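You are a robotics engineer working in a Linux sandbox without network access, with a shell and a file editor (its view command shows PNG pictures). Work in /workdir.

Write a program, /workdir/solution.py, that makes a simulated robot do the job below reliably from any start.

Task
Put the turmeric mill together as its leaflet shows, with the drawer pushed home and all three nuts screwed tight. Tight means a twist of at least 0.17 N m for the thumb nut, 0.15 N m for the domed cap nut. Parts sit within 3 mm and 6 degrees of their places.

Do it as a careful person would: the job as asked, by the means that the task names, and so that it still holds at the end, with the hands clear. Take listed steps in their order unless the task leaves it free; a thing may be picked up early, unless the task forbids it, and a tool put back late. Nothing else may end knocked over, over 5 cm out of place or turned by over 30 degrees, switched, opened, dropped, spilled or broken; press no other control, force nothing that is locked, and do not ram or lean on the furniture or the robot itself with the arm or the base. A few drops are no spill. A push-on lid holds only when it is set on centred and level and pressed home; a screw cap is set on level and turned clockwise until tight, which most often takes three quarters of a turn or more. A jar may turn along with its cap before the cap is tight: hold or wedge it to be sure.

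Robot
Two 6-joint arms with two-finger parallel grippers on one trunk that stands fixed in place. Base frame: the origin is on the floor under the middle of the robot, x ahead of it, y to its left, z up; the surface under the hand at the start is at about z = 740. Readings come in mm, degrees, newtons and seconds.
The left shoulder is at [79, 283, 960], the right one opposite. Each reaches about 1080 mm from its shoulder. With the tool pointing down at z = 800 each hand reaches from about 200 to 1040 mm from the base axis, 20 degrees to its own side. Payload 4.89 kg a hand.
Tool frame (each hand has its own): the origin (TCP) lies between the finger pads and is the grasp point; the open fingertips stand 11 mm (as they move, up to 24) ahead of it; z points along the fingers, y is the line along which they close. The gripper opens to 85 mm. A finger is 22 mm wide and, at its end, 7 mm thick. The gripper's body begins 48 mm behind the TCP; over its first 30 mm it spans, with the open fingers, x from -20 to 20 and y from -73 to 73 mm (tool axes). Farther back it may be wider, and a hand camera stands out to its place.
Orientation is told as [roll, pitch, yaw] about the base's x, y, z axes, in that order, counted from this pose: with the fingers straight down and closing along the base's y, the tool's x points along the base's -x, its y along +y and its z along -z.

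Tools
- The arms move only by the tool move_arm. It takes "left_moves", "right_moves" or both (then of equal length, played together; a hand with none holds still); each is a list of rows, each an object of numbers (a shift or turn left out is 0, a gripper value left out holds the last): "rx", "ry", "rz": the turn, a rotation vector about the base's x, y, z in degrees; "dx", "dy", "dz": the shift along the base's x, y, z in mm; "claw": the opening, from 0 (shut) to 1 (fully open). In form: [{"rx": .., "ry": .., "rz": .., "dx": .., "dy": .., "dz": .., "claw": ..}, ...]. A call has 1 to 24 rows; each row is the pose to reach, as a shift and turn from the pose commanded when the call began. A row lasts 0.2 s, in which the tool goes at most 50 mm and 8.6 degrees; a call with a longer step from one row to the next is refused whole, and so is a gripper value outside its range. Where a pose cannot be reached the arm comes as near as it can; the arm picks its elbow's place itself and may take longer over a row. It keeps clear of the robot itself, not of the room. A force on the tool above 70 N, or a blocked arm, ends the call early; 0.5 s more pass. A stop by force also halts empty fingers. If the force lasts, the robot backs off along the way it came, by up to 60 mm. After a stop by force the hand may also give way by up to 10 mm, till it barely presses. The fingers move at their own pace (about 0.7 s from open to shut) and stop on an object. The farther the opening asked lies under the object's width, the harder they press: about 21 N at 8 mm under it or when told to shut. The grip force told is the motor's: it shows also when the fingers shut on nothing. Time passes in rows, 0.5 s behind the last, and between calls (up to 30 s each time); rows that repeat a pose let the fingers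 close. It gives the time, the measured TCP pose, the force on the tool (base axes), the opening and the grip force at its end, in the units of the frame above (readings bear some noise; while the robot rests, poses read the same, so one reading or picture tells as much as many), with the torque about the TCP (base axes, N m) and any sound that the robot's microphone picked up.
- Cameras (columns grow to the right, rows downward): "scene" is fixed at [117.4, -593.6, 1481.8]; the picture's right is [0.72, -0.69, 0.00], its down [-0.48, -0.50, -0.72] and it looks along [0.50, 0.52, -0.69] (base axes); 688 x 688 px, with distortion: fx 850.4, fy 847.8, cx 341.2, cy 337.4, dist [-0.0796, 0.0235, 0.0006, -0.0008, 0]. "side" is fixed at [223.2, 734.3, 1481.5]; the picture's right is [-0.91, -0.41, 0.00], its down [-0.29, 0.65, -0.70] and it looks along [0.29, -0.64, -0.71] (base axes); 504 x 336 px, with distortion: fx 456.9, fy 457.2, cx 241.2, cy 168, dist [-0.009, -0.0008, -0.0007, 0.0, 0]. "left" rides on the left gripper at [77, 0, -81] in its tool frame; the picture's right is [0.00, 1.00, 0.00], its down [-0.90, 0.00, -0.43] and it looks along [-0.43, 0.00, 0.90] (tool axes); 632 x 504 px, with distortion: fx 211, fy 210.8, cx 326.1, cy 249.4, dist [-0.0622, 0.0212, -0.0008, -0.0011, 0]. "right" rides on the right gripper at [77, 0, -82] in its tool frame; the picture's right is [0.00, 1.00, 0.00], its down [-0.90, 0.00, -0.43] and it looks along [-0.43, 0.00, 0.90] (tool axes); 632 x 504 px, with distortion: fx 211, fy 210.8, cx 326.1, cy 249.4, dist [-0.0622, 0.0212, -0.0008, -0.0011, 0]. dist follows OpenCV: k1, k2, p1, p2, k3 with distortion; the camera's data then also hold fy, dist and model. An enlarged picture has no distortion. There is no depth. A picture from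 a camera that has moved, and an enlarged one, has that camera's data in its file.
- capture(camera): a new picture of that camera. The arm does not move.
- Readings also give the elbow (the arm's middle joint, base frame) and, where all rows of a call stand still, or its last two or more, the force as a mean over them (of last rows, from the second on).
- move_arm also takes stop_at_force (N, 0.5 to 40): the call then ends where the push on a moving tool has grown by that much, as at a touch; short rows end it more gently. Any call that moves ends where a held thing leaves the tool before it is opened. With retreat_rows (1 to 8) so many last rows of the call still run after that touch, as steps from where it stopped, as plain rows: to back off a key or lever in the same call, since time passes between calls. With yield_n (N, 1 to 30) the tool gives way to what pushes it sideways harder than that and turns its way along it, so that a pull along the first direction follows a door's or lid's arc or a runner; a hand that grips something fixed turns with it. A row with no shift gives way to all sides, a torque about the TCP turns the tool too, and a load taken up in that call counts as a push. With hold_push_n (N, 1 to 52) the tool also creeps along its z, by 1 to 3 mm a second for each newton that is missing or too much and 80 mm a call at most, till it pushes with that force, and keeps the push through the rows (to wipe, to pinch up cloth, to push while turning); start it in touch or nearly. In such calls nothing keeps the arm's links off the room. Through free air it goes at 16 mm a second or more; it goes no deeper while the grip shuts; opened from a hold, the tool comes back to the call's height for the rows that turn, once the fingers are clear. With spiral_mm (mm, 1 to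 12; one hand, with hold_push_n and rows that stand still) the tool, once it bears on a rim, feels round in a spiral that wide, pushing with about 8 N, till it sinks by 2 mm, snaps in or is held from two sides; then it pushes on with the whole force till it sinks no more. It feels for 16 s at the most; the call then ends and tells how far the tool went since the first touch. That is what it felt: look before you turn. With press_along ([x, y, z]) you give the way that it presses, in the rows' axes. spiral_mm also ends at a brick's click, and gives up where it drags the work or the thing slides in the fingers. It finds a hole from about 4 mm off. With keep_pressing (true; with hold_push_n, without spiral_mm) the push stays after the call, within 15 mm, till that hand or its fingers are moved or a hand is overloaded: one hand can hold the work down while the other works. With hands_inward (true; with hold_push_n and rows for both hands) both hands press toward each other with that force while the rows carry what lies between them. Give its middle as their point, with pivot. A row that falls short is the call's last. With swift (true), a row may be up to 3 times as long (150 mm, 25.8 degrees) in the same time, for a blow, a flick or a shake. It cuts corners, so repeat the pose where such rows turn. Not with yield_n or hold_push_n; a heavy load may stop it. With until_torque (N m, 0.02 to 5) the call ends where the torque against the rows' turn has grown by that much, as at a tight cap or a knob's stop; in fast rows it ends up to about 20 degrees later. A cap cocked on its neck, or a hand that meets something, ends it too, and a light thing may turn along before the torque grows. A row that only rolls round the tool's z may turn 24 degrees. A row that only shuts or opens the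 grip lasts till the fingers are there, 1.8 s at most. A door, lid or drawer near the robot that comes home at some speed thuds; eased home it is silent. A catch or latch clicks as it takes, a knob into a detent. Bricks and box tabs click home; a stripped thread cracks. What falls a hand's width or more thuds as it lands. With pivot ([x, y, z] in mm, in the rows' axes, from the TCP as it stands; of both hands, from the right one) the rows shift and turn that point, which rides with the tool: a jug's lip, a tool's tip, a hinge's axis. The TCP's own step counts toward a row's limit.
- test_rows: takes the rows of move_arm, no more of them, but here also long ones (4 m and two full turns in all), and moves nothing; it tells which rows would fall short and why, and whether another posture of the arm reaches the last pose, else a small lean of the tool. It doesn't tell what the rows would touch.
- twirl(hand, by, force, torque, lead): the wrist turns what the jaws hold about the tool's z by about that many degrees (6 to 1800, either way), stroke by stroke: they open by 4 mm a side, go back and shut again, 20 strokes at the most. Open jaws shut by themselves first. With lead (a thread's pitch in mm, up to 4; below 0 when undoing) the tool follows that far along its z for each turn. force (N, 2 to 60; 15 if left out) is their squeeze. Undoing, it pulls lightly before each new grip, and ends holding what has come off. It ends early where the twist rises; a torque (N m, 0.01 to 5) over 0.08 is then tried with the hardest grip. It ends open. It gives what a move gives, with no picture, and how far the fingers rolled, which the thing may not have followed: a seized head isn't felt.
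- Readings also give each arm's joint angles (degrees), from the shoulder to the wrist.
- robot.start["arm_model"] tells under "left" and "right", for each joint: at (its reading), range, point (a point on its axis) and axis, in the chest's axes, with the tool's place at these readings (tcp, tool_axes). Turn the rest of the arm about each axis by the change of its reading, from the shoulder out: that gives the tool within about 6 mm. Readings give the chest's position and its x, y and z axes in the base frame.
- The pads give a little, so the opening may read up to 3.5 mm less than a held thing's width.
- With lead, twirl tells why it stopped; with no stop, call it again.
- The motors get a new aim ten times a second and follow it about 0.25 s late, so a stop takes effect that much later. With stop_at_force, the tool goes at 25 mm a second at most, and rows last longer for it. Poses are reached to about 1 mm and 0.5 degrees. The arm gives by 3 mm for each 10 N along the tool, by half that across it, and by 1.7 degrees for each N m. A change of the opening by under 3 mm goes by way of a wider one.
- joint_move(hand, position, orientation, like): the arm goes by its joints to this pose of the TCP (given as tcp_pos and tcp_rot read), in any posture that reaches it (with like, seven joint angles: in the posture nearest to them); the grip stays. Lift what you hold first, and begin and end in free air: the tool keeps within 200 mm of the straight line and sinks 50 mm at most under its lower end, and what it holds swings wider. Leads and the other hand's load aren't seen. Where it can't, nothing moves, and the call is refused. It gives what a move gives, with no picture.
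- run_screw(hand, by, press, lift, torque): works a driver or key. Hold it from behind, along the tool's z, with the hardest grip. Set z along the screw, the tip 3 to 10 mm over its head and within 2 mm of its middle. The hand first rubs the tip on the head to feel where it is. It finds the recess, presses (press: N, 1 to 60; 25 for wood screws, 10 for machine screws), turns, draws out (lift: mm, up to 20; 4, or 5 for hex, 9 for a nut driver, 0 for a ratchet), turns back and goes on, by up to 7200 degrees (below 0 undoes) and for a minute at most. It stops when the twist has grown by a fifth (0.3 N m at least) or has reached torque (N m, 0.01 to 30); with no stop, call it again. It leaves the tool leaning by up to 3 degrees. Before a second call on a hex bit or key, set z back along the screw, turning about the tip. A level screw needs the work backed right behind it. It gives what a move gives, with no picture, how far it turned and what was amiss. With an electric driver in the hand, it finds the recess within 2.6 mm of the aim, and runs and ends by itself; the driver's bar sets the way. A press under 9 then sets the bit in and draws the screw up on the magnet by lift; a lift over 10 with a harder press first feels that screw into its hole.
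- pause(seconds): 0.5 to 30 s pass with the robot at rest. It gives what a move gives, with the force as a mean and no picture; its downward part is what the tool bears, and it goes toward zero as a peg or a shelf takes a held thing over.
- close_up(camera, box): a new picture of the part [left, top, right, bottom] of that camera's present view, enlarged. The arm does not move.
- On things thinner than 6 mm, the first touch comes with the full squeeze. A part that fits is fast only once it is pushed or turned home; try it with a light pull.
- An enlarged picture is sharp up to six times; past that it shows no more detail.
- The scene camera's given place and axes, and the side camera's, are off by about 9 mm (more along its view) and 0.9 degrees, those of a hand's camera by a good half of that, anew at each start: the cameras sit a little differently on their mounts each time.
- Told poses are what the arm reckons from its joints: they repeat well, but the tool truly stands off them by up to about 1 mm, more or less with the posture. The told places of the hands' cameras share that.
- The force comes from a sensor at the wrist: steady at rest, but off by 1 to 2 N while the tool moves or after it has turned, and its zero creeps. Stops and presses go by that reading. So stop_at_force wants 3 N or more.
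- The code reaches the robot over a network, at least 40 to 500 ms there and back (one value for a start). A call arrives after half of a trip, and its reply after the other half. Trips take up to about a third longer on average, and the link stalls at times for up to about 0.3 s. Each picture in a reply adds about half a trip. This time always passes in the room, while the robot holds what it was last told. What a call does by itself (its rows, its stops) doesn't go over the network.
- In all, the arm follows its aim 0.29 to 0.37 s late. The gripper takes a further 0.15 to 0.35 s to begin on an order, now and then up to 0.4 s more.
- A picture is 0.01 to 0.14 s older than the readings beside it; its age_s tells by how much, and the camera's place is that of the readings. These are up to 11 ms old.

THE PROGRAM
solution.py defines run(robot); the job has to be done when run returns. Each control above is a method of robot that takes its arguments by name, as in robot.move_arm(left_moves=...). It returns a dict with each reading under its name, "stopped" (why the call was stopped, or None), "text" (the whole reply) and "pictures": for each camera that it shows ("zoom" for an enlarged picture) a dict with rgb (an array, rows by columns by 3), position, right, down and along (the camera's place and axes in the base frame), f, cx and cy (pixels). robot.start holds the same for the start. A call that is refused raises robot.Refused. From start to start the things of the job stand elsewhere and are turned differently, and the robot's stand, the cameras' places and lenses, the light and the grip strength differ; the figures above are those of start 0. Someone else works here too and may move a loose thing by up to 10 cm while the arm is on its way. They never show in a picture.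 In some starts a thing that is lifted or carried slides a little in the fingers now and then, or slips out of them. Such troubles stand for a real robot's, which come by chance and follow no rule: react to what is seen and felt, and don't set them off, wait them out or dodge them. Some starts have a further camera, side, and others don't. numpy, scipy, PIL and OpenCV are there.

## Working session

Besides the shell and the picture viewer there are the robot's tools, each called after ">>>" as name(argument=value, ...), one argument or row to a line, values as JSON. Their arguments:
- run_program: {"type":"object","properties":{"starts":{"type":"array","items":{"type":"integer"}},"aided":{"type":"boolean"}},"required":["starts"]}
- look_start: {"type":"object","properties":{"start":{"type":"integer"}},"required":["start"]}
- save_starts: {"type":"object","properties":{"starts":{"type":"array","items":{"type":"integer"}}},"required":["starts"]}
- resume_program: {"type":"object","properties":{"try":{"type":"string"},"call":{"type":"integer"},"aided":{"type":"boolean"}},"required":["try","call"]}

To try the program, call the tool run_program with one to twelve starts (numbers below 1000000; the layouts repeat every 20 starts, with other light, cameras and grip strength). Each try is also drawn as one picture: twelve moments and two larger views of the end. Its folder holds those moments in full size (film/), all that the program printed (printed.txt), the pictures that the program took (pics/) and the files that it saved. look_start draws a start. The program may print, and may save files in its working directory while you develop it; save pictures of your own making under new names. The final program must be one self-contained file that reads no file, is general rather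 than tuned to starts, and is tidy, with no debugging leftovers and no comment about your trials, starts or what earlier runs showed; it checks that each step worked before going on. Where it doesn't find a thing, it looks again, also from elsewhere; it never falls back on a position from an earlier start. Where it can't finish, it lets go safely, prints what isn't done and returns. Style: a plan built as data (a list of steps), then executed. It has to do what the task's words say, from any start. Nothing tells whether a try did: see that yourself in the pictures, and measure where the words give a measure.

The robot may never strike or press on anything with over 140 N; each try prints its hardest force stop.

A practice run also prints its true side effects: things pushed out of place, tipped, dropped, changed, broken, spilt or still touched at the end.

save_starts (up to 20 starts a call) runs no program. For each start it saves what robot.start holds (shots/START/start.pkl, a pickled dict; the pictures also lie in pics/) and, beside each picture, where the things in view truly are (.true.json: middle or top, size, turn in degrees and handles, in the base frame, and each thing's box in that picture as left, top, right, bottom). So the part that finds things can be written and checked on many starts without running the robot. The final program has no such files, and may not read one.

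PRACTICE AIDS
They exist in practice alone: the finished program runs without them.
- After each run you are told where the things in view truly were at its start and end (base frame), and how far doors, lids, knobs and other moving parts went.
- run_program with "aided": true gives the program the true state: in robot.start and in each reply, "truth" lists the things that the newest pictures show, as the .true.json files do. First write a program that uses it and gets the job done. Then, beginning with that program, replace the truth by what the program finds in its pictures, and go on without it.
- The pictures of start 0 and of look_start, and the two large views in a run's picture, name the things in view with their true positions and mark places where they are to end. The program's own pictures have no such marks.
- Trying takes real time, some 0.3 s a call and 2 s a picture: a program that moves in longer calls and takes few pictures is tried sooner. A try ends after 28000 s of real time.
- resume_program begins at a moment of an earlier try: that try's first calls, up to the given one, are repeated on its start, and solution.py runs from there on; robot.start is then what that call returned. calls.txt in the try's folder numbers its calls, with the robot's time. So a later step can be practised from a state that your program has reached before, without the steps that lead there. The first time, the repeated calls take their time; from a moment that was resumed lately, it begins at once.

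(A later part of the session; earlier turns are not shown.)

```bash
cd /workdir/my; cat src/40_arm.py
```

```text
# ---------------------------------------------------------------- the arms

FAST, GENTLE, CAREFUL = 45.0, 5.0, 2.0    # mm to a row
ARM_SPAN = 817.0
WRIST_TWIST = 166.0
MOST_ROWS = 24
UNDER_JOINT = disc(65, -58, step=18)


@dataclass(frozen=True)
class Pose:
    """A pose of a hand. Its camera trails the heading yaw; a positive pitch points the fingers that way."""
    place: np.ndarray
    yaw: float
    pitch: float = 0.0

    @cached_property
    def turn(self):
        return Rotation.from_euler('xyz', [0, -self.pitch, self.yaw], degrees=True)

    @cached_property
    def tool(self):
        return self.turn.as_matrix() * [-1, 1, -1]

    def shifted(self, shift):
        return replace(self, place=self.place + shift)

    def at(self, z):
        return replace(self, place=at_height(self.place, z))

    def toward(self, goal, share):
        return Pose(self.place + (goal.place - self.place) * share, self.yaw + (goal.yaw - self.yaw) * share,
                    self.pitch + (goal.pitch - self.pitch) * share)

    def angle_to(self, goal):
        return float(np.hypot(goal.yaw - self.yaw, goal.pitch - self.pitch))

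    def steps_to(self, goal, step):
        count = int(max(np.linalg.norm(goal.place - self.place) / step, self.angle_to(goal) / 7.8)) + 1
        return [self.toward(goal, (k + 1) / count) for k in range(count)]


@dataclass
class Hold:
    """A part in the fingers: its foot from the TCP, in axes that turn with the hand, and its yaw from the hand's."""
    part: Part
    offset: np.ndarray
    turn: float
    pitch: float

    @classmethod
    def of(cls, part, pose):
        return cls(part, (part.place - pose.place) @ spin(pose.yaw), part.yaw - pose.yaw, pose.pitch)

    def part_at(self, pose):
        return Part(self.part.shape, pose.place + spin(pose.yaw) @ self.offset, pose.yaw + self.turn)

    def pose_for(self, place, yaw):
        """The hand's pose that gives the part this place and yaw."""
        return Pose(place - spin(yaw - self.turn) @ self.offset, yaw - self.turn, self.pitch)

    def body(self, pose):
        solid = self.part.shape.solid
        points = moved(np.vstack([solid, solid * [1, 1, 0]]), spin(self.turn), self.offset)
        return moved(points, replace(pose, pitch=pose.pitch - self.pitch).turn.as_matrix(), pose.place)

    def tipped(self):
        """The same hold on a fallen part, once the hand has leaned over to turn it toward upright."""
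        shape = self.part.shape
        angle = shape.next_tilt - shape.tilt
        waist = Pose(None, 0, angle).turn.apply(self.offset + shape.round.waist_height(shape.tilt) * UP)
        return Hold(Part(fallen(shape.upright, shape.next_tilt)), waist - shape.round.waist_height(shape.next_tilt) * UP,
                    self.turn, self.pitch + angle)


class Arm:
    """One arm with its gripper and camera. Keeps track of the pose that it was last told to take."""

    def __init__(self, robot, name, readings):
        self.robot, self.name, self.readings = robot, name, readings
        self.side = 1 if name == 'left' else -1
        self.shoulder = np.array(readings['chest position']) + robot.start['arm_model'][name]['point'][0]
        self.mount, self.table = np.zeros(6), TABLE
        self.hold, self.opening, self.parked, self.busy = None, FULL_OPEN, False, False
        self.lens = robot.start['pictures'][name]
        self.aim, self.turn = None, None
        self.adopt_pose()

    def read(self, what):
        return np.array(self.readings[f'{self.name}_{what}'], float)

    def call(self, control, **arguments):
        try:
            reply = getattr(self.robot, control)(**arguments)
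        except self.robot.Refused as refusal:
            raise Trouble(f'the robot refused {control}: {refusal}') from refusal
        self.readings.update(reply)
        return reply

    def measured_turn(self):
        return Rotation.from_euler('xyz', self.read('tcp_rot'), degrees=True)

    def measured(self):
        """The pose that the arm reads, with the yaw counted through whole turns as the wrist stands."""
        _, pitch, yaw = self.read('tcp_rot')
        joints = self.read('joint angles')
        rough = self.side * (joints[-1] - joints[0])
        return Pose(self.read('tcp_pos'), rough + wrap(yaw - rough), -pitch)

    def adopt_pose(self):
        self.aim, self.turn = self.measured(), self.measured_turn()

    def wrist(self, pose):
        """The arm's bearing in this pose, the way that its last link points, and the ends of its wrist's links."""
        last = pose.place - 242 * pose.tool[:, 2]
        reach = last - self.shoulder
        azimuth = bearing(reach) + self.side * np.degrees(np.arcsin(134 / max(np.hypot(*reach[:2]), 135)))
        across = heading(azimuth + 90)
        outward = np.cross(pose.tool[:, 2], across)
        outward /= np.linalg.norm(outward)
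        return azimuth, outward, (last, last - 100 * outward, last - 100 * outward + self.side * 134 * across)

    def posture(self, pose):
        """How much stretch the arm has left in this pose, its bearing, and how far its wrist is twisted."""
        azimuth, outward, links = self.wrist(pose)
        twist = bearing(-pose.tool[:, 0] @ np.column_stack([outward, np.cross(outward, pose.tool[:, 2])]))
        return ARM_SPAN - np.linalg.norm(links[-1] - self.shoulder), azimuth, twist

    def reaches(self, pose):
        stretch, _, twist = self.posture(pose)
        return (8 < stretch < 620 and abs(twist) < WRIST_TWIST and self.side * pose.place[1] > -240
                and self.wrist(pose)[2][-1][2] > TABLE + 110)

    def unwound(self, pose):
        """The same pose, with the yaw counted as the wrist has to take it."""
        _, azimuth, twist = self.posture(pose)
        return replace(pose, yaw=azimuth + twist + wrap(pose.yaw - azimuth - twist))

    def within_reach(self, pose):
        inward = heading(bearing(self.shoulder - pose.place))
        while self.posture(pose)[0] < 5 and gap(pose.place, self.shoulder) > 400:
            pose = pose.shifted(3 * inward)
        return pose

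    def hull(self, pose, opening):
        """Points on the hand in this pose, and under the wrist if the hand leans so far that the wrist is low."""
        points = [moved(hand_points(round(opening)), pose.tool, pose.place)]
        if abs(pose.pitch) > 40:
            points += [UNDER_JOINT + joint for joint in self.wrist(pose)[2]]
        return np.vstack(points)

    def body(self, pose, opening=None):
        """Points on the hand in this pose, and on what it holds."""
        points = self.hull(pose, self.opening if opening is None else opening)
        return points if self.hold is None else np.vstack([points, self.hold.body(pose)])

    def rows(self, poses, opening=None):
        grip = {} if opening is None else {'claw': opening / FULL_OPEN}
        steps = [np.r_[pose.place - self.aim.place, (pose.turn * self.turn.inv()).as_rotvec(degrees=True)]
                 for pose in poses]
        return [dict(zip(('dx', 'dy', 'dz', 'rx', 'ry', 'rz'), map(float, step)), **grip) for step in steps]

    def arrive(self, pose, free):
        """Notes the new aim. In free air the readings wear away what the bookkeeping has got wrong."""
        share = 0.3 if free else 0.0
        error = (self.measured_turn() * pose.turn.inv()).as_rotvec()
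        miss = self.read('tcp_pos') - pose.place
        if np.linalg.norm(miss) > 12 or np.degrees(np.linalg.norm(error)) > 5:
            self.adopt_pose()
            raise Trouble(f'the {self.name} arm fell short')
        self.aim, self.turn = pose.shifted(share * miss), Rotation.from_rotvec(share * error) * pose.turn

    def halted(self, goal):
        """Notes where a stop has left the aim, which is on the way to the goal unless the hand gave way."""
        now = self.measured()
        way = (goal.place - self.aim.place) / (np.linalg.norm(goal.place - self.aim.place) + 1e-9)
        on_way = self.aim.place + way * ((now.place - self.aim.place) @ way)
        if np.linalg.norm(now.place - on_way) < 1.2 and self.aim.angle_to(goal) < 0.7:
            self.aim = replace(self.aim, place=on_way)
        else:
            self.adopt_pose()

    def check_hold(self, since):
        if self.hold and self.read('width') < self.hold.part.shape.grip.width - 7:
            part, self.hold = self.hold.part, None
            part.lose((since + self.read('tcp_pos')) / 2)
            raise Dropped(f'the {part.shape.name} has slipped out of the fingers')

    def move(self, *goals, step=FAST, opening=None, feel=None):
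        """Goes through the goals in straight lines. With feel it stops at that force, and tells whether it did."""
        poses = [self.aim]
        for goal in goals:
            poses += poses[-1].steps_to(goal, step) + [goal] * (step == FAST)
        poses = [self.within_reach(pose) for pose in poses[1:]]
        guard = {} if feel is None else {'stop_at_force': feel}
        self.parked = False
        self.opening = self.opening if opening is None else opening
        for first in range(0, len(poses), MOST_ROWS):
            batch, since = poses[first:first + MOST_ROWS], self.aim.place
            stopped = self.call('move_arm', **{f'{self.name}_moves': self.rows(batch, opening)}, **guard)['stopped']
            if stopped:
                self.halted(batch[-1])
            else:
                self.arrive(batch[-1], free=step == FAST and first + MOST_ROWS >= len(poses))
            self.check_hold(since)
            if stopped and feel is None:
                raise Trouble(f'the {self.name} arm was stopped: {stopped}')
            if stopped:
                return True
        return False

    def open(self, opening):
        self.hold, self.opening = None, opening
        self.call('move_arm', **{f'{self.name}_moves': [{'claw': opening / FULL_OPEN}]})

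    def shut(self):
        self.call('move_arm', **{f'{self.name}_moves': [{'claw': 0.0}]})
        self.opening = float(self.read('width'))
        return self.opening

    def roll(self, yaw, opening, step=23.5, torque=None):
        """Sets the fingers, then turns the upright hand to this yaw. Tells whether the torque stopped it."""
        angle = yaw - self.aim.yaw
        count = int(abs(angle) / step) + 1
        rows = [{'claw': opening / FULL_OPEN}] + [{'rz': float(angle * k / count)} for k in range(1, count + 1)]
        guard = {} if torque is None else {'until_torque': torque}
        stopped = self.call('move_arm', **{f'{self.name}_moves': rows}, **guard)['stopped']
        self.hold, self.opening = None, float(self.read('width'))
        if stopped:
            self.call('pause', seconds=0.5)
            self.adopt_pose()
            if torque is None or 'torque' not in stopped:
                raise Trouble(f'the {self.name} hand was stopped: {stopped}')
        else:
            self.aim, self.turn = replace(self.aim, yaw=yaw), Rotation.from_euler('z', angle, degrees=True) * self.turn
        return bool(stopped)

    def twist(self, readings=1):
        """The torque about the upright that the wrist feels, as the mean of so many readings."""
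        twists = [self.read('ft_torque')[2]]
        while len(twists) < readings:
            self.call('pause', seconds=0.5)
            twists.append(self.read('ft_torque')[2])
        return float(np.mean(twists))

    def view(self, window):
        picture = self.call('close_up', camera=self.name, box=[int(edge) for edge in window])['pictures']['zoom']
        return View(picture, self.read('tcp_pos'), float(self.read('width')), self.mount)

    def look_at(self, points):
        """A picture, enlarged so far that it just holds these points."""
        pose = self.measured()
        seen = (points - pose.place - pose.tool @ (CAMERA_PLACE + self.mount[:3])) @ pose.tool @ CAMERA_AXES
        size = np.array(self.lens['rgb'].shape[1::-1])
        pixels = seen[:, :2] / np.maximum(seen[:, 2:], 5) * self.lens['f'] + [self.lens['cx'], self.lens['cy']]
        low, high = np.clip(pixels.min(0) - 8, 0, size), np.clip(pixels.max(0) + 8, 0, size)
        span = size * np.clip(((high - low) / size).max(), 0.2, 0.9)
        corner = np.clip((low + high - span) / 2, 0, size - span)
        return self.view([*corner, *(corner + span)])


def move_both(goals, opening=None):
    """Moves several arms at once through free air, each straight to its goal."""
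    count = max(len(arm.aim.steps_to(goal, FAST)) for arm, goal in goals.items())
    starts = {arm: arm.aim for arm in goals}
    for first in range(0, count + 1, MOST_ROWS):
        shares = np.minimum(np.arange(first + 1, min(first + MOST_ROWS, count + 1) + 1) / count, 1)
        paths = {arm: [starts[arm].toward(goal, share) for share in shares] for arm, goal in goals.items()}
        rows = {f'{arm.name}_moves': arm.rows(path, opening) for arm, path in paths.items()}
        stopped = next(iter(goals)).call('move_arm', **rows)['stopped']
        for arm, path in paths.items():
            arm.parked, arm.opening = False, arm.opening if opening is None else opening
            arm.adopt_pose() if stopped else arm.arrive(path[-1], free=shares[-1] == 1)
        if stopped:
            raise Trouble(f'the arms were stopped: {stopped}')
```

```bash
cd /workdir/my; cat src/50_bench.py
```

```text
# ---------------------------------------------------------------- finding, fetching and setting down

HIGH = TABLE + 300
SURVEY_WINDOW = (168, 30, 484, 282)
FINGER_WINDOW = (186, 230, 466, 454)
SURVEY_STOPS = (477, 637, 797)
LOOK_HEIGHT = 75.0
LEAST_ROOM, GOOD_ROOM = 4.5, 13.0
IMPOSSIBLE = -np.inf


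def clearance(points, obstacles):
    """The least distance, up to 30, from the points to the columns under the obstacle points."""
    near = ((obstacles[:, :2] > points[:, :2].min(0) - 30) & (obstacles[:, :2] < points[:, :2].max(0) + 30)).all(1)
    obstacles = obstacles[near & (obstacles[:, 2] > points[:, 2].min() - 30)].astype(np.float32)
    if not len(obstacles):
        return 30.0
    points = points[points[:, 2] < obstacles[:, 2].max() + 30].astype(np.float32)
    x, y, z = (points[:, i, None] - obstacles[:, i] for i in range(3))
    return float(np.sqrt(min((x * x + y * y + np.maximum(z, 0) ** 2).min(), 900.0)))


def any_use(arm, hold):
    return 0.0


def can_tip(arm, hold):
    return 0.0 if hold.pitch > 0 else IMPOSSIBLE


@dataclass
class Grasp:
    merit: float
    room: float
    arm: Arm
    part: Part
    grip: Grip
    turn: float

    def pose(self):
        return self.arm.unwound(Pose(self.part.point(*self.grip.spot), self.part.yaw + self.turn, self.grip.pitch))


class Bench:
    """What is known of the table and the parts on it, and the ways to move among them.

    A `use` is a function that tells how well an arm, with a given hold on a part, could do what comes next.
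    """

    def __init__(self, robot):
        readings = dict(robot.start)
        self.arms = [Arm(robot, name, readings) for name in ('left', 'right')]
        self.box, self.parts = None, [Part(shape) for shape in LOOSE_PARTS]
        self.views, self.clutter, self.keep_free = [], np.zeros((0, 3)), np.zeros((0, 3))

    def other(self, arm):
        return next(other for other in self.arms if other is not arm)

    def loose(self, shape=None):
        return [part for part in self.parts if not part.fitted and shape in (None, part.shape.rests[0])]

    def standing(self, *skip):
        """The box and the parts whose places are known, but for these and any in a hand."""
        skip += tuple(arm.hold.part for arm in self.arms if arm.hold)
        return [part for part in [self.box] + self.parts if part and part.place is not None and part not in skip]

    def obstacles(self, arm, *skip):
        other = self.other(arm)
        points = [self.clutter] + [part.world(part.shape.solid) for part in self.standing(*skip)]
        return np.vstack(points + [other.body(other.aim)] * other.busy)

    # Moving about

    def safe_height(self, arm, poses, opening):
        """The lowest height of the TCP at which the hand and its load pass over everything in these poses."""
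        def cells(points):
            return tuple(np.clip(np.round((points[:, :2] + [0, 1000]) / 5).astype(int), 0, 399).T)

        tops, obstacles = np.full((400, 400), TABLE, np.float32), self.obstacles(arm)
        np.maximum.at(tops, cells(obstacles), obstacles[:, 2])
        tops = cv2.dilate(tops, cv2.getStructuringElement(cv2.MORPH_ELLIPSE, (9, 9)))
        bodies = [(pose, arm.body(pose, width)) for pose in poses for width in {arm.opening, opening}]
        return max(pose.place[2] + (tops[cells(body)] - body[:, 2]).max() + 16 for pose, body in bodies)

    def travel(self, arm, goal, opening=None, alone=True):
        """Takes the hand up, across and down to a pose in free air."""
        other = self.other(arm)
        if alone and not (other.parked or other.busy):
            self.park(other)
        goal = arm.unwound(goal)
        z = self.safe_height(arm, [arm.aim] + arm.aim.steps_to(goal, 20), opening)
        if gap(arm.aim.place, goal.place) < 5 and arm.aim.angle_to(goal) < 3 and opening in (None, arm.opening):
            z = TABLE
        corners = [arm.aim.at(z)] * bool(z > arm.aim.place[2]) + [goal.at(z)] * bool(z > goal.place[2])
        if opening is not None and z > arm.aim.place[2]:
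            arm.move(corners.pop(0))
        arm.move(*corners, goal, opening=opening)

    def park(self, arm):
        self.travel(arm, Pose(np.array([450, 470 * arm.side, HIGH]), 0), alone=False)
        arm.parked = True

    # Looking

    def survey(self):
        """Pictures of the whole table, taken by both hands from high up."""
        self.views = []
        for x in SURVEY_STOPS:
            move_both({arm: Pose(np.array([x, 210 * arm.side, HIGH]), 0) for arm in self.arms}, FULL_OPEN)
            self.views += [arm.view(SURVEY_WINDOW) for arm in self.arms]
        move_both({arm: Pose(np.array([450, 470 * arm.side, HIGH]), 0) for arm in self.arms})
        for arm in self.arms:
            arm.parked = True

    def more_views(self, near=None):
        """New pictures from high up, one at a time, beginning over the given point."""
        spots = [(x, y) for y in (0, -210, 210, -420, 420) for x in (400, 560, 720)]
        if near is not None:
            spots = [near[:2] - [20, 0]] + sorted(spots, key=lambda spot: gap(spot, near))
        for yaw in (0, 90):
            for spot in spots:
                poses = {arm: Pose(at_height(np.array(spot) + 77 * heading(yaw * arm.side)[:2], HIGH), yaw * arm.side)
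                         for arm in self.arms if not arm.busy}
                poses = {arm: arm.within_reach(pose) for arm, pose in poses.items() if arm.side * spot[1] > -220}
                if poses:
                    arm = max(poses, key=lambda arm: arm.side * spot[1] + 150 * (not arm.parked))
                    self.travel(arm, poses[arm], FULL_OPEN)
                    yield arm, arm.view(SURVEY_WINDOW)

    def inspect(self, part, spot):
        """Looks straight down on a spot, and tells whether the part lies there."""
        options = [(arm, Pose(at_height(spot, TABLE + 120) + 77 * heading(yaw), yaw))
                   for arm in self.arms for yaw in range(-135, 136, 45) if not arm.busy]
        options = [(arm, pose.at(max(pose.place[2], self.safe_height(arm, [pose], FULL_OPEN)))) for arm, pose in options]
        options = [(arm, pose) for arm, pose in options if arm.reaches(pose)]
        if not options:
            return False
        arm, pose = min(options, key=lambda option: option[1].place[2] + 40 * option[0].parked
                        + abs(option[1].yaw - option[0].aim.yaw) / 5)
        self.travel(arm, pose, FULL_OPEN)
        reach = 2 * max(rest.radius for rest in part.shape.rests) + 10
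        view = arm.look_at(spot + disc(reach, 0, step=reach))
        found = find_resting(view, part.shape, at_height(spot, arm.table), self.standing())
        if found:
            part.shape, part.place, part.yaw = found.shape, found.place, found.yaw
        return found is not None

    def search(self, part):
        """Looks about till the part is found, standing or fallen over, beginning where it was last."""
        tried = []
        for arm, view in self.more_views(part.last):
            found = find_part([view], part.shape.rests[0], self.standing(), arm.table)
            strays = islice(find_strays(view, part.shape, self.standing(), arm.table), 3)
            for spot in [found.place] * bool(found) + list(strays) if found else list(strays):
                if all(gap(spot, old) > 15 for old in tried) and clearance(spot[None], self.clutter) > 8:
                    tried.append(spot)
                    if self.inspect(part, spot):
                        return
        raise Trouble(f'the {part.shape.name} is nowhere to be seen')

    def find_lost(self):
        for part in self.loose():
            if part.place is None:
                self.search(part)

    def find_box(self):
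        self.survey()
        boxes = [box for box in map(find_box, self.views) if box]
        extra = (find_box(view) for _, view in self.more_views())
        self.box = max(boxes, key=lambda box: box.score) if boxes else next(filter(None, extra), None)
        if self.box is None:
            raise Trouble('the box is nowhere to be seen')
        self.box.place[2] = TABLE

    def calibrate_cameras(self):
        """Finds how each camera really sits on its hand, and the table's height as that arm reckons it."""
        for arm in self.arms:
            views, boxes = [], []
            for yaw in (40, -60):
                self.travel(arm, Pose(self.box.place + 190 * UP, yaw * arm.side), FULL_OPEN)
                views.append(arm.view((166, 72, 486, 327)))
                boxes.append(find_box(views[-1], self.box.place, 130))
                if boxes[-1] is None:
                    self.find_box()
                    raise Trouble('the box was not where it had been')
                self.box.place[:2] = boxes[-1].place[:2]
            self.park(arm)
            fingers = arm.view(FINGER_WINDOW)
            arm.mount[:], box = calibrate(views, boxes, fingers)
            if min(support(view, box.world(BOX.edges), view.unhidden())[0] for view in views) < 0.75:
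                arm.mount[:] = 0
                raise Trouble(f'the pictures of the {arm.name} camera do not agree')
            self.box, arm.table = box, box.place[2]
            self.views += views

    def find_front(self):
        """Looks at the box's faces till it finds the one with the drawer's opening."""
        faces = [Part(BOX, self.box.place, self.box.yaw + turn) for turn in (0, 90, 180, 270)]
        for face in sorted(faces, key=lambda face: -abs(heading(face.yaw)[1] - 0.1)):
            eye = face.point(0, -190, 250)
            poses = [(arm, arm.unwound(Pose(eye + 77 * heading(face.yaw + turn), face.yaw + turn)))
                     for arm in self.arms for turn in (0, 45, 90, 135, 180)]
            arm, pose = min(((arm, pose) for arm, pose in poses if arm.reaches(pose)),
                            key=lambda option: abs(option[1].yaw) - option[0].side * eye[1])
            self.travel(arm, pose, FULL_OPEN)
            view = arm.look_at(face.world(slab(-80, 80, -80, 0, BOX_TOP, 40)))
            self.views.append(view)
            if opening_contrast(view, face) > 0.08:
                self.box.yaw = wrap(face.yaw)
                return
        raise Trouble('no face of the box shows an opening')

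    def find_parts(self):
        for part in self.loose():
            found = find_part(self.views, part.shape, self.standing(part), self.box.place[2])
            if found:
                part.place, part.yaw = found.place, found.yaw
        self.clutter = map_clutter(self.views, self.standing())
        for part in self.loose():
            if part.place is None:
                self.search(part)
                self.clutter = self.clutter[np.hypot(*(self.clutter - part.place).T[:2]) > part.shape.radius + 40]

    def track_box(self, arm, view, hiding=()):
        """Measures the box anew, and with it what is fitted. Tells whether it was still about where it had been."""
        fitted = [part for part in self.parts if part.fitted]
        guess = Part(BOX, at_height(self.box.place, arm.table), self.box.yaw)
        box = measure(view, guess, view.unhidden([part for part in fitted if part.shape is not DRAWER] + list(hiding)), 4.0)
        stayed = box.score > 0.3
        if not stayed:
            box = find_box(view, guess.place, 130)
            if box is None:
                return False
            box.place[2], box.yaw = arm.table, guess.yaw + wrap(box.yaw - guess.yaw, 90)
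        for part in fitted:
            part.place, part.yaw = box.world(self.box.local(part.place))[0], part.yaw + box.yaw - self.box.yaw
        self.box = box
        return stayed

    def look_at_box(self, arm, yaw):
        for height in (215, 300, 300):
            pose = arm.unwound(Pose(self.box.place + height * UP, yaw))
            self.travel(arm, arm.within_reach(pose.at(max(pose.place[2], self.safe_height(arm, [pose], None)))))
            hiding = [arm.hold.part_at(arm.aim)] if arm.hold else []
            if self.track_box(arm, arm.look_at(self.box.world(disc(0.5 * height, BOX_TOP, step=50))), hiding):
                return
        raise Trouble('the box is not where it had been')

    # Fetching

    def best_grasp(self, part, use):
        """The arm and the turn of the hand that suit the part, its neighbours and its use best, or None."""
        options = []
        for arm in [arm for arm in self.arms if not arm.busy]:
            obstacles = self.obstacles(arm, part)
            for grasp in (Grasp(0.0, 0.0, arm, part, grip, turn) for grip in part.shape.grips for turn in grip.turns):
                pose = grasp.pose()
                above = pose.shifted(LOOK_HEIGHT * UP)
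                grasp.merit = use(arm, Hold.of(part, pose)) if arm.reaches(pose) and arm.reaches(above) else IMPOSSIBLE
                if grasp.merit > IMPOSSIBLE:
                    grasp.room = clearance(arm.hull(pose, grasp.grip.opening), obstacles)
                    grasp.merit += (min(grasp.room, GOOD_ROOM) - 20 * (grasp.room < LEAST_ROOM)
                                    + min(arm.posture(above)[0], 100) / 40 + min(arm.side * part.place[1], 0) / 100
                                    - abs(pose.yaw - arm.aim.yaw) / 120 - 0.5 * arm.parked)
                    options.append(grasp)
        return max(options, key=lambda grasp: grasp.merit, default=None)

    def handy(self, part, use):
        grasp = self.best_grasp(part, use)
        return grasp is not None and grasp.room >= LEAST_ROOM

    def pick(self, grasp):
        """Looks at the part from close by and takes it. Tells whether it is in the hand."""
        arm, part, grip = grasp.arm, grasp.part, grasp.grip
        part.place[2] = arm.table
        self.travel(arm, grasp.pose().shifted(LOOK_HEIGHT * UP), grip.opening)
        view = arm.look_at(part.world(np.vstack([part.shape.solid, part.shape.surround])))
        seen = measure(view, part, view.unhidden(), 8.0)
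        if seen.score < part.shape.match:
            part.lose(part.place)
            return False
        stayed = gap(seen.place, part.place) < 6
        part.place, part.yaw = seen.place, seen.yaw
        if not stayed:
            return False
        pose = grasp.pose()
        above = pose.at(arm.aim.place[2])
        arm.move(above)
        if not arm.move(pose, step=GENTLE, feel=5):
            pose = replace(pose, place=arm.read('tcp_pos'))
            if abs(arm.shut() - grip.width) < 2.5:
                arm.hold = Hold.of(part, pose)
                arm.hold.offset[1] = -(spin(arm.hold.turn) @ grip.spot)[1]
                return True
            arm.open(grip.opening)
        arm.move(above)
        return False

    def fetch(self, parts, use):
        """Takes one of these parts so that it can be used, first standing it up or making room if need be."""
        for _ in range(14):
            self.find_lost()
            lying = [part for part in parts if part.shape.tilt][:1]
            wanted, need = (lying, can_tip) if lying else (parts, use)
            grasps = [grasp for grasp in (self.best_grasp(part, need) for part in wanted) if grasp]
            grasp = max(grasps, key=lambda grasp: grasp.merit, default=None)
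            if grasp is None or grasp.room < LEAST_ROOM:
                if self.make_room(grasp.part if grasp else wanted[0], need):
                    continue
            if grasp is None:
                raise Trouble(f'the {parts[0].shape.name} is out of reach')
            if self.pick(grasp):
                if not lying:
                    return grasp.arm
                self.tip_over(grasp.arm, use)
        raise Trouble(f'the {parts[0].shape.name} could not be taken')

    def tip_over(self, arm, use):
        """Sets a fallen part down again with the hand leaning the other way, which turns it toward upright."""
        part, hold = arm.hold.part, arm.hold.tipped()
        part.shape, arm.hold = hold.part.shape, replace(hold, part=part)
        self.set_down(arm, can_tip if part.shape.tilt else use)
        part.lose(part.place)
        self.inspect(part, part.last)

    def make_room(self, part, use):
        """Moves the part, or else a neighbour that hems it in, to a free spot. Tells whether anything was moved."""
        solid = part.world(part.shape.solid * [1, 1, 0])
        neighbours = [other for other in self.standing(part, self.box) if not other.fitted
                      and gap(other.place, part.place) < other.shape.radius + part.shape.radius + 50]
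        neighbours.sort(key=lambda other: clearance(solid, other.world(other.shape.solid)))
        grasps = [grasp for grasp in (self.best_grasp(other, any_use) for other in [part] + neighbours) if grasp]
        grasp = max(grasps, key=lambda grasp: min(grasp.room, LEAST_ROOM), default=None)
        if grasp is None or grasp.room < 1:
            return False
        if self.pick(grasp):
            self.set_down(grasp.arm, use if grasp.part is part else any_use, away_from=part.place)
        return True

    def free_pose(self, arm, use, away_from):
        """The nearest pose in which the held part stands free on the table and can be taken again for its use."""
        hold, shape = arm.hold, arm.hold.part.shape
        obstacles, here = self.obstacles(arm), hold.part_at(arm.aim)
        taken = cKDTree(np.vstack([obstacles, self.keep_free])[:, :2])
        spots = [np.array([x, self.box.place[1] + y, arm.table]) for x in range(330, 800, 20) for y in range(-340, 341, 20)]
        spots = [spot for spot in spots if away_from is None or gap(spot, away_from) > shape.radius + 50]
        for margin in (35, 18):
            for spot in sorted(spots, key=lambda spot: gap(spot, here.place) + 0.3 * gap(spot, self.box.place)):
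                for turn in (0, 45, -45, 90, -90, 135, -135, 180) if taken.query(spot[:2])[0] > margin else ():
                    part, pose = Part(shape, spot, here.yaw + turn), arm.unwound(hold.pose_for(spot, here.yaw + turn))
                    if (taken.query(part.world(shape.solid)[:, :2])[0].min() > margin
                            and arm.reaches(pose) and arm.reaches(pose.shifted(LOOK_HEIGHT * UP))
                            and clearance(arm.hull(pose, shape.grip.opening), obstacles) > 10):
                        grasp = self.best_grasp(part, use)
                        if grasp and grasp.room > 10:
                            return pose
        raise Trouble(f'there is no free spot for the {shape.name}')

    def set_down(self, arm, use=any_use, away_from=None):
        pose = self.free_pose(arm, use, away_from)
        self.travel(arm, pose.shifted(25 * UP))
        arm.move(pose.shifted(-3 * UP), step=CAREFUL, feel=4)
        part = self.let_go(arm)
        part.place[2] = arm.table
        arm.move(arm.aim.shifted(LOOK_HEIGHT * UP))

    @staticmethod
    def let_go(arm):
        part, now = arm.hold.part, arm.hold.part_at(replace(arm.aim, place=arm.read('tcp_pos')))
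        part.place, part.yaw = now.place, now.yaw
        arm.open(part.shape.grip.opening)
        return part
```

```bash
cd /workdir/my; cat src/60_job.py src/70_plan.py
```

```text
# ---------------------------------------------------------------- putting the mill together

@dataclass(frozen=True)
class Seat:
    """Where a part goes, in the box's frame."""
    shape: Shape
    height: float          # of its foot, when it has gone in
    entry: float           # the height that its foot has to clear on the way there
    force: float = 4.0
    spot: tuple = (0.0, 0.0)
    yaws: tuple = tuple(range(0, 360, 15))
    twists: tuple = (0.0,)    # small turns to try if it doesn't go in
    blind: bool = False    # whether the part, in the hand, hides the box from the camera


@dataclass(frozen=True)
class Thread:
    """How a nut is run down."""
    seat: Seat
    height: float          # of its foot, when it is tight
    torque: float          # the least that counts as tight, N m
    stroke: float          # the turn that there is room for
    step: float            # the turn that adds a little to the twist, once the nut is down


DRAWER_FLOOR, DRAWER_LIFT = 12.0, 17.0
DRAWER_START, DRAWER_IN, DRAWER_HOME = -136.0, -62.0, -31.0
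KNOB_REACH = 56.0 + 11.0      # from the drawer's middle to the TCP of shut fingers on its knob
CRANK_KNOB, KNOB_WIDTH, KNOB_OPENING = (76.5, 0.0, 27.0), 23.7, 45.0
NUT_OPENING = 33.0
SEATED_TORQUE, GOAL_TORQUE, TORQUE_NOISE = 0.09, 0.25, 0.02
MOST_TURNS = 45
SEARCH_OFFSETS = [np.zeros(3)] + [radius * heading(angle) for radius, count in ((1.1, 6), (2.2, 8))
                                  for angle in np.arange(count) * 360 / count]


class Job(Bench):
    """The steps of the leaflet."""

    def __init__(self, robot):
        super().__init__(robot)
        self.seated = {}

    def sight(self, arm, blind=False):
        """Measures the held part and the box from over the box."""
        pose = replace(arm.aim, place=arm.read('tcp_pos'))
        part, held = arm.hold.part, arm.hold.part_at(pose)
        view = arm.look_at(np.vstack([self.box.world(BOX.edges)[:, :3], held.world(held.shape.solid)]))
        seen = measure(view, held, view.unhidden(), 2.4)
        if seen.clarity < 0.35 or gap(seen.place, held.place) > min(1.6 + 0.5 * part.slides, 2.6):
            part.slides += 1
            raise Trouble(f'the {part.shape.name} has slid in the fingers')
        arm.hold = replace(Hold.of(seen, pose), part=part, pitch=arm.hold.pitch)
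        if not (blind or self.track_box(arm, view, [held])):
            self.look_at_box(arm, arm.aim.yaw)

    def seat_pose(self, arm, hold, seat):
        """The hand's pose, nearest to its present yaw, with the part in its seat; None if there is none in reach."""
        place = self.box.point(*seat.spot, seat.height)
        poses = [arm.unwound(hold.pose_for(place, self.box.yaw + yaw)) for yaw in seat.yaws]
        poses = [pose for pose in poses
                 if arm.reaches(pose) and arm.reaches(pose.shifted((seat.entry + 10 - seat.height) * UP))]
        return min(poses, key=lambda pose: abs(pose.yaw - arm.aim.yaw), default=None)

    def can_seat(self, seat):
        def use(arm, hold):
            pose = self.seat_pose(arm, hold, seat)
            return IMPOSSIBLE if pose is None else min(arm.posture(pose)[0], 120) / 40
        return use

    def insert(self, arm, seat, yaw):
        """Lowers the held part into its seat, with the hand at about this yaw, and feels round if it lands high."""
        turn = yaw + arm.hold.turn - self.box.yaw

        def pose(height, offset=np.zeros(3), twist=0.0):
            return arm.unwound(arm.hold.pose_for(self.box.point(*seat.spot, height) + offset, self.box.yaw + turn + twist))

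        self.travel(arm, pose(seat.entry + 10))
        self.sight(arm, seat.blind)
        self.travel(arm, pose(seat.entry + 10))
        if seat.entry > seat.height + 50:
            arm.move(pose(seat.entry - 10), step=CAREFUL, feel=seat.force) or arm.move(
                pose(seat.height + 20), step=GENTLE, feel=seat.force)
        tries = [(SEARCH_OFFSETS[0], twist) for twist in seat.twists]
        tries += [(offset, seat.twists[k % len(seat.twists)]) for k, offset in enumerate(SEARCH_OFFSETS[1:])]
        for number, (offset, twist) in enumerate(tries):
            if number:
                arm.move(arm.aim.shifted(3 * UP), pose(foot + 3, offset, twist), step=GENTLE)
            arm.move(pose(seat.height - 2.5, offset, twist), step=CAREFUL / (2 if number else 1), feel=seat.force)
            foot = arm.hold.part_at(arm.measured()).place[2] - arm.table
            if foot < seat.height + 2.5:
                arm.hold.part.fitted, self.seated[seat] = True, arm.hold.part
                return
        raise Trouble(f'the {seat.shape.name} did not go in')

    def sits(self, arm, part, height):
        """Lifts the hand off a fitted part, and tells whether the part is seen where it should be."""
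        part.place[2] = arm.table + height
        for lift in (55, 30):
            arm.move(arm.aim.shifted(lift * UP))
            view = arm.look_at(part.world(np.vstack([part.shape.solid, part.shape.surround])))
            seen = measure(view, part, view.unhidden(), 2.4)
            if seen.clarity > 0.4 and gap(seen.place, part.place) < 2.5:
                return True
        return False

    def unfit(self, part):
        part.fitted = False
        self.seated = {seat: other for seat, other in self.seated.items() if other is not part}

    def leave(self, arm, height):
        """Lets go of a part in its seat. If it then doesn't sit right, the hand takes it again."""
        pose, hold = arm.aim, arm.hold
        if self.sits(arm, self.let_go(arm), height):
            return
        self.unfit(hold.part)
        arm.move(pose, step=GENTLE, feel=4)
        if abs(arm.shut() - hold.part.shape.grip.width) < 4:
            arm.hold = hold
        else:
            hold.part.lose(pose.place)
        raise Trouble(f'the {hold.part.shape.name} does not sit right')

    def fit(self, seat):
        parts, use = self.loose(seat.shape), self.can_seat(seat)
        if seat.blind:
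            grasp = parts[0].place is not None and self.best_grasp(parts[0], use)
            self.look_at_box(grasp.arm if grasp else self.arms[0], 0)
        arm = self.fetch(parts, use)
        self.insert(arm, seat, self.seat_pose(arm, arm.hold, seat).yaw)
        self.leave(arm, seat.height)

    # The drawer

    def drawer_path(self, turn):
        """Points that the drawer and the hand pass on their way in, with the hand turned so from the drawer."""
        points = []
        for y in np.linspace(DRAWER_START, DRAWER_IN, 8):
            drawer = Part(DRAWER, self.box.point(0, y, DRAWER_LIFT), self.box.yaw)
            pose = Pose(drawer.point(*DRAWER.grip.spot), drawer.yaw + turn)
            points += [moved(hand_points(FULL_OPEN), pose.tool, pose.place),
                       drawer.world(DRAWER.solid * [1, 1, 0] - DRAWER_LIFT * UP)]
        return np.vstack(points)

    def clear_way(self):
        """Moves aside what lies before the drawer's opening."""
        path = np.vstack([self.drawer_path(turn) for turn in DRAWER.grip.turns])
        self.keep_free = path[path[:, 2] < TABLE + 60]
        for part in self.loose():
            if part.shape is not DRAWER and clearance(path, part.world(part.shape.solid)) < 8:
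                self.set_down(self.fetch([part], any_use))

    def insert_drawer(self):
        def pose(hold, y, z):
            return hold.pose_for(self.box.point(0, y, z), self.box.yaw)

        def use(arm, hold):
            if all(arm.reaches(pose(hold, y, z)) for y, z in ((0, 120), (DRAWER_START, 120), (DRAWER_START, 0))):
                return min(rooms[round(-hold.turn) % 360], GOOD_ROOM)
            return IMPOSSIBLE

        self.clear_way()
        rooms = {turn: clearance(self.drawer_path(turn), self.clutter) for turn in DRAWER.grip.turns}
        arm = self.fetch(self.loose(DRAWER), use)
        self.travel(arm, pose(arm.hold, 0, 120))
        self.sight(arm)
        self.travel(arm, pose(arm.hold, DRAWER_START, 70))
        if arm.move(arm.unwound(pose(arm.hold, DRAWER_START, DRAWER_LIFT)), step=GENTLE, feel=5):
            raise Trouble('something lies before the box')
        start = arm.aim
        if arm.move(arm.unwound(pose(arm.hold, DRAWER_IN, DRAWER_LIFT)), step=4, feel=5):
            arm.move(start, step=GENTLE)
            raise Trouble('the drawer caught on the box')
        arm.move(arm.unwound(pose(arm.hold, DRAWER_IN, DRAWER_FLOOR - 1)), step=1.5, feel=3)
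        self.let_go(arm).fitted, self.keep_free = True, np.zeros((0, 3))
        arm.move(arm.aim.shifted(LOOK_HEIGHT * UP))

    def push_drawer(self):
        """Pushes on the knob with shut fingers, and checks by where they stopped that the drawer is home."""
        def pose(y, z, turn):
            return Pose(self.box.point(0, y - KNOB_REACH, z), self.box.yaw + turn)

        drawer = next(part for part in self.parts if part.shape is DRAWER)
        options = [(arm, turn) for arm in self.arms for turn in DRAWER.grip.turns
                   if arm.reaches(pose(DRAWER_IN - 15, 110, turn))]
        arm, turn = min(options, key=lambda option: (option[0].parked, abs(wrap(
            self.box.yaw + option[1] - option[0].aim.yaw))))
        self.travel(arm, pose(DRAWER_IN - 15, 110, turn), 0)
        start = arm.unwound(pose(DRAWER_IN - 15, 48, turn))
        if arm.move(start, step=GENTLE, feel=5):
            raise Trouble('something lies before the drawer')
        arm.move(arm.unwound(pose(DRAWER_HOME + 4, 48, turn)), step=3, feel=6)
        stop = arm.read('tcp_pos')
        arm.move(start)
        self.look_at_box(arm, arm.aim.yaw)
        depth = self.box.local(stop)[1] + KNOB_REACH
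        drawer.place = self.box.point(0, min(depth, DRAWER_HOME), DRAWER_FLOOR)
        if depth < DRAWER_HOME - 2.5:
            raise Trouble(f'the drawer stands {DRAWER_HOME - depth:.0f} mm out')

    # The nuts

    def stroke(self, arm, thread):
        """The hand's pose on a tight nut at the start of a stroke, and how far it can turn from there."""
        place = self.box.point(*thread.seat.spot, thread.height + thread.seat.shape.grip.spot[2] - 1)
        inward = bearing(self.box.place - place) if any(thread.seat.spot) else arm.posture(Pose(place, 0))[1]
        pose = arm.unwound(Pose(place, inward))
        twist = arm.posture(pose)[2]
        before, after = (min(thread.stroke / 2, WRIST_TWIST - 1 - way * twist) for way in (1, -1))
        return replace(pose, yaw=pose.yaw + before), before + after

    def can_screw(self, thread):
        def use(arm, hold):
            pose, stroke = self.stroke(arm, thread)
            return stroke / 10 if stroke > 45 and arm.reaches(pose.shifted(30 * UP)) else IMPOSSIBLE
        return use

    def reach_nut(self, thread, back=0.0):
        """Sets open fingers round the nut on its thread, this far past the start of a stroke. Gives the arm."""
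        use = self.can_screw(thread)
        arm = max((arm for arm in self.arms if not arm.busy), key=lambda arm: use(arm, None) - arm.parked)
        nut = self.seated[thread.seat]
        if arm.parked:
            self.look_at_box(arm, 0)
        pose = self.stroke(arm, thread)[0]
        pose = Pose(at_height(nut.place, pose.place[2]), pose.yaw - back)
        self.travel(arm, pose.shifted(50 * UP), NUT_OPENING)
        if arm.move(pose, step=GENTLE, feel=5):
            raise Trouble(f'the fingers did not get round the {nut.shape.name}')
        return arm

    def tighten(self, thread):
        """Puts a nut on and runs it down stroke by stroke, till the wrist feels the twist that counts as tight."""
        if thread.seat in self.seated:
            arm = self.reach_nut(thread)
        else:
            arm = self.fetch(self.loose(thread.seat.shape), self.can_screw(thread))
            self.insert(arm, thread.seat, self.stroke(arm, thread)[0].yaw)
            arm.hold.part.place = arm.hold.part_at(arm.aim).place
        nut, (start, stroke) = self.seated[thread.seat], self.stroke(arm, thread)
        start = replace(start, place=at_height(nut.place, start.place[2]))

        def go_back():
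            arm.roll(start.yaw, NUT_OPENING)
            if np.linalg.norm(arm.aim.place - start.place) > 0.4:
                arm.move(start, step=CAREFUL)

        twist, drifts = 0.0, [SEATED_TORQUE]    # the sensor's zero drifts as the wrist turns
        for _ in range(int(MOST_TURNS * 360 / stroke)):
            zero = arm.twist()
            down = arm.roll(start.yaw - stroke, 0, torque=SEATED_TORQUE + max(np.median(drifts[-5:]), 0))
            if abs(arm.opening - nut.shape.grip.width) > 2.5:
                raise Trouble(f'the {nut.shape.name} is not between the fingers')
            drifts += [] if down else [arm.twist() - zero]
            go_back()
            if down:
                twist = self.wrench(arm, thread, stroke)
                if twist > thread.torque + TORQUE_NOISE:
                    break
                go_back()
        else:
            raise Trouble(f'the {nut.shape.name} did not come tight')
        if not self.sits(arm, nut, thread.height):
            raise Trouble(f'the {nut.shape.name} is not all the way down')

    @staticmethod
    def wrench(arm, thread, stroke):
        """Turns a nut on in small steps, till it is well tight or the fingers slip. Gives the greatest twist."""
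        twists = [arm.twist(3)]
        for turned in np.arange(thread.step, stroke, thread.step):
            arm.roll(arm.aim.yaw - thread.step, 0)
            twists.append(arm.twist())
            gain = twists[-1] - twists[0]
            if gain > GOAL_TORQUE or twists[-1] < max(twists) - 0.07 or (turned > 45 and gain < 0.05):
                break
        arm.open(NUT_OPENING)
        return float(max(twists - np.linspace(twists[0], arm.twist(3), len(twists))))

    # The crank

    def knob_pose(self, crank):
        """The pose in which a hand holds the crank's knob from the side."""
        pose = Pose(crank.point(*CRANK_KNOB), crank.yaw + 180, 60)
        return pose.shifted(-14 * pose.tool[:, 2])

    def fit_crank(self, seat, thread):
        """Sets the crank on the shaft. It would tip by itself, so the other hand holds its knob till the nut is on."""
        def toward_helper(arm):
            return replace(seat, yaws=(-90 * arm.side - self.box.yaw,))

        def crank_use(worker):
            knob = self.knob_pose(Part(CRANK, self.box.point(0, 0, seat.height), -90 * worker.side))

            def use(arm, hold):
                if arm is not worker or abs(wrap(hold.turn)) > 90 or not self.other(arm).reaches(knob):
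                    return IMPOSSIBLE
                return self.can_seat(toward_helper(arm))(arm, hold) + self.can_screw(thread)(arm, hold)
            return use

        def nut_use(worker):
            def use(arm, hold):
                own_side = arm.side * (hold.part.place[1] - self.box.place[1]) > -30
                return 0.0 if arm is worker and own_side else IMPOSSIBLE
            return use

        def fitness(arm):
            able = crank_use(arm)(arm, Hold(crank, -np.array(CRANK.grip.spot), 0, 0))
            return able + 30 * self.handy(crank, crank_use(arm)) + 20 * self.handy(nut, nut_use(arm))

        (crank,), (nut,) = self.loose(CRANK), self.loose(CAP_NUT)
        arm = max(self.arms, key=fitness)
        if not self.handy(nut, nut_use(arm)):
            self.set_down(self.fetch([nut], any_use), nut_use(arm))
        self.fetch([crank], crank_use(arm))
        self.insert(arm, seat, self.seat_pose(arm, arm.hold, toward_helper(arm)).yaw)
        self.hand_over(arm)

    def hand_over(self, arm):
        helper = self.other(arm)
        crank = arm.hold.part_at(arm.measured())
        pose = helper.unwound(self.knob_pose(crank))
        arm.busy = True
        try:
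            self.travel(helper, pose.shifted(-120 * pose.tool[:, 2]), KNOB_OPENING)
        finally:
            arm.busy, helper.busy = False, True
        try:
            helper.move(pose.shifted(-50 * pose.tool[:, 2]))
            if helper.move(pose, step=GENTLE, feel=6) or abs(helper.shut() - KNOB_WIDTH) > 3:
                raise Trouble('the other hand did not get hold of the knob')
            self.leave(arm, crank.place[2] - arm.table)
        except Trouble:
            self.release_knob()
            raise

    def release_knob(self):
        for arm in self.arms:
            if arm.busy:
                arm.open(KNOB_OPENING)
                arm.move(arm.aim.shifted(-120 * arm.aim.tool[:, 2]))
                arm.busy = False
                self.park(arm)

    def measure_crank(self, arm, crank):
        """Looks down on the fitted crank and notes which way it points."""
        poses = [arm.unwound(Pose(self.box.point(0, 0, 290), crank.yaw + turn)) for turn in (90, -90, 120, -120, 180, 0)]
        pose = min([pose for pose in poses if arm.reaches(pose)][:2], key=lambda pose: abs(pose.yaw - arm.aim.yaw))
        self.travel(arm, pose, FULL_OPEN)
        view = arm.look_at(crank.world(disc(CRANK.radius, 20, step=30)))
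        mask = view.unhidden()
        guess = next(peaks(view, CRANK_ARM, crank.place[:2] - 2, crank.place[:2] + 2, 1.0, mask, crank.place[2], 1), crank)
        seen = measure(view, Part(CRANK_ARM, crank.place, guess.yaw), mask, 1.8)
        if seen.score < 0.3 or gap(seen.place, crank.place) > 4:
            raise Trouble('the crank does not sit right')
        crank.yaw = seen.yaw

    def point_crank(self, seat, thread):
        """Swings the crank, which turns freely with the shaft and the tight nut, to where the leaflet shows it."""
        self.release_knob()
        crank, arm = self.seated[seat], min(self.arms, key=lambda arm: arm.parked)
        for _ in range(6):
            self.measure_crank(arm, crank)
            miss = wrap(crank.yaw - self.box.yaw)
            if abs(miss) < 2:
                return
            stroke = self.stroke(arm, thread)[1]
            swing = float(np.clip(miss, -stroke, stroke))
            arm = self.reach_nut(thread, (stroke - swing) / 2)
            arm.roll(arm.aim.yaw - swing, 0, max(abs(swing) / 20, 4.0))
            arm.open(NUT_OPENING)
            crank.yaw -= swing
        raise Trouble('the crank does not point the right way')

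    # After trouble, and at the end

    def recover(self):
        """Puts down what a hand has in it and lifts the hands off the work, but for one that holds the knob."""
        for arm in self.arms:
            if arm.hold:
                self.unfit(arm.hold.part)
                self.set_down(arm)
            elif not (arm.busy or arm.parked):
                arm.open(min(arm.opening + 10, FULL_OPEN))
                arm.move(arm.aim.at(max(arm.aim.place[2], TABLE + 240)))

    def clear_hands(self):
        self.release_knob()
        for arm in self.arms:
            if not arm.parked:
                self.park(arm)


# ---------------------------------------------------------------- the plan

NEAR_STUD = Thread(Seat(THUMB_NUT, 88, 94, 4, (-56, -56)), 82, 0.17, 90, 4)
FAR_STUD = Thread(Seat(THUMB_NUT, 88, 94, 4, (56, 56)), 82, 0.17, 90, 4)
SHAFT_END = Thread(Seat(CAP_NUT, 179, 186, 4), 173, 0.15, 230, 9)
SHAFT_HEX = Seat(CRANK, 163, 186, 3, twists=(0, 28, -14, 14))

PLAN = [
    ('find the box', Job.find_box),
    ('calibrate the cameras', Job.calibrate_cameras),
    ('find the front of the box', Job.find_front),
    ('find the parts', Job.find_parts),
    ('slide the drawer in', Job.insert_drawer),
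    ('push the drawer home', Job.push_drawer),
    ('set the ring burr in', Job.fit, Seat(RING, 60, 78)),
    ('stand the burr shaft in it', Job.fit, Seat(SHAFT, 60, 90)),
    ('set the hopper on its studs', Job.fit, Seat(HOPPER, 78, 186, yaws=(45, 225), twists=(0, 0.8, -0.8), blind=True)),
    ('screw the first thumb nut tight', Job.tighten, NEAR_STUD),
    ('screw the second thumb nut tight', Job.tighten, FAR_STUD),
    ('put the lid on', Job.fit, Seat(LID, 123, 186)),
    ('put the collar on', Job.fit, Seat(COLLAR, 149, 186)),
    ('put the crank on', Job.fit_crank, SHAFT_HEX, SHAFT_END),
    ('screw the cap nut tight', Job.tighten, SHAFT_END),
    ('point the crank as the leaflet shows', Job.point_crank, SHAFT_HEX, SHAFT_END),
]
TRIES = 5


def attempt(job, name, action, *arguments):
    """Does one step, trying again after trouble. Tells whether it is done."""
    for _ in range(TRIES):
        try:
            action(job, *arguments)
            return True
        except Exception as trouble:
            print(f'Could not {name}: {trouble}.')
            try:
                job.recover()
            except Exception as more:
                print(f'While backing off: {more}.')
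    return False


def run(robot):
    job = Job(robot)
    done = 0
    while done < len(PLAN) and attempt(job, *PLAN[done]):
        done += 1
    attempt(job, 'take the hands clear', Job.clear_hands)
    left = [name for name, *_ in PLAN[done:]]
    print(f'Not done: {"; ".join(left)}.' if left else 'The mill is put together.')
```

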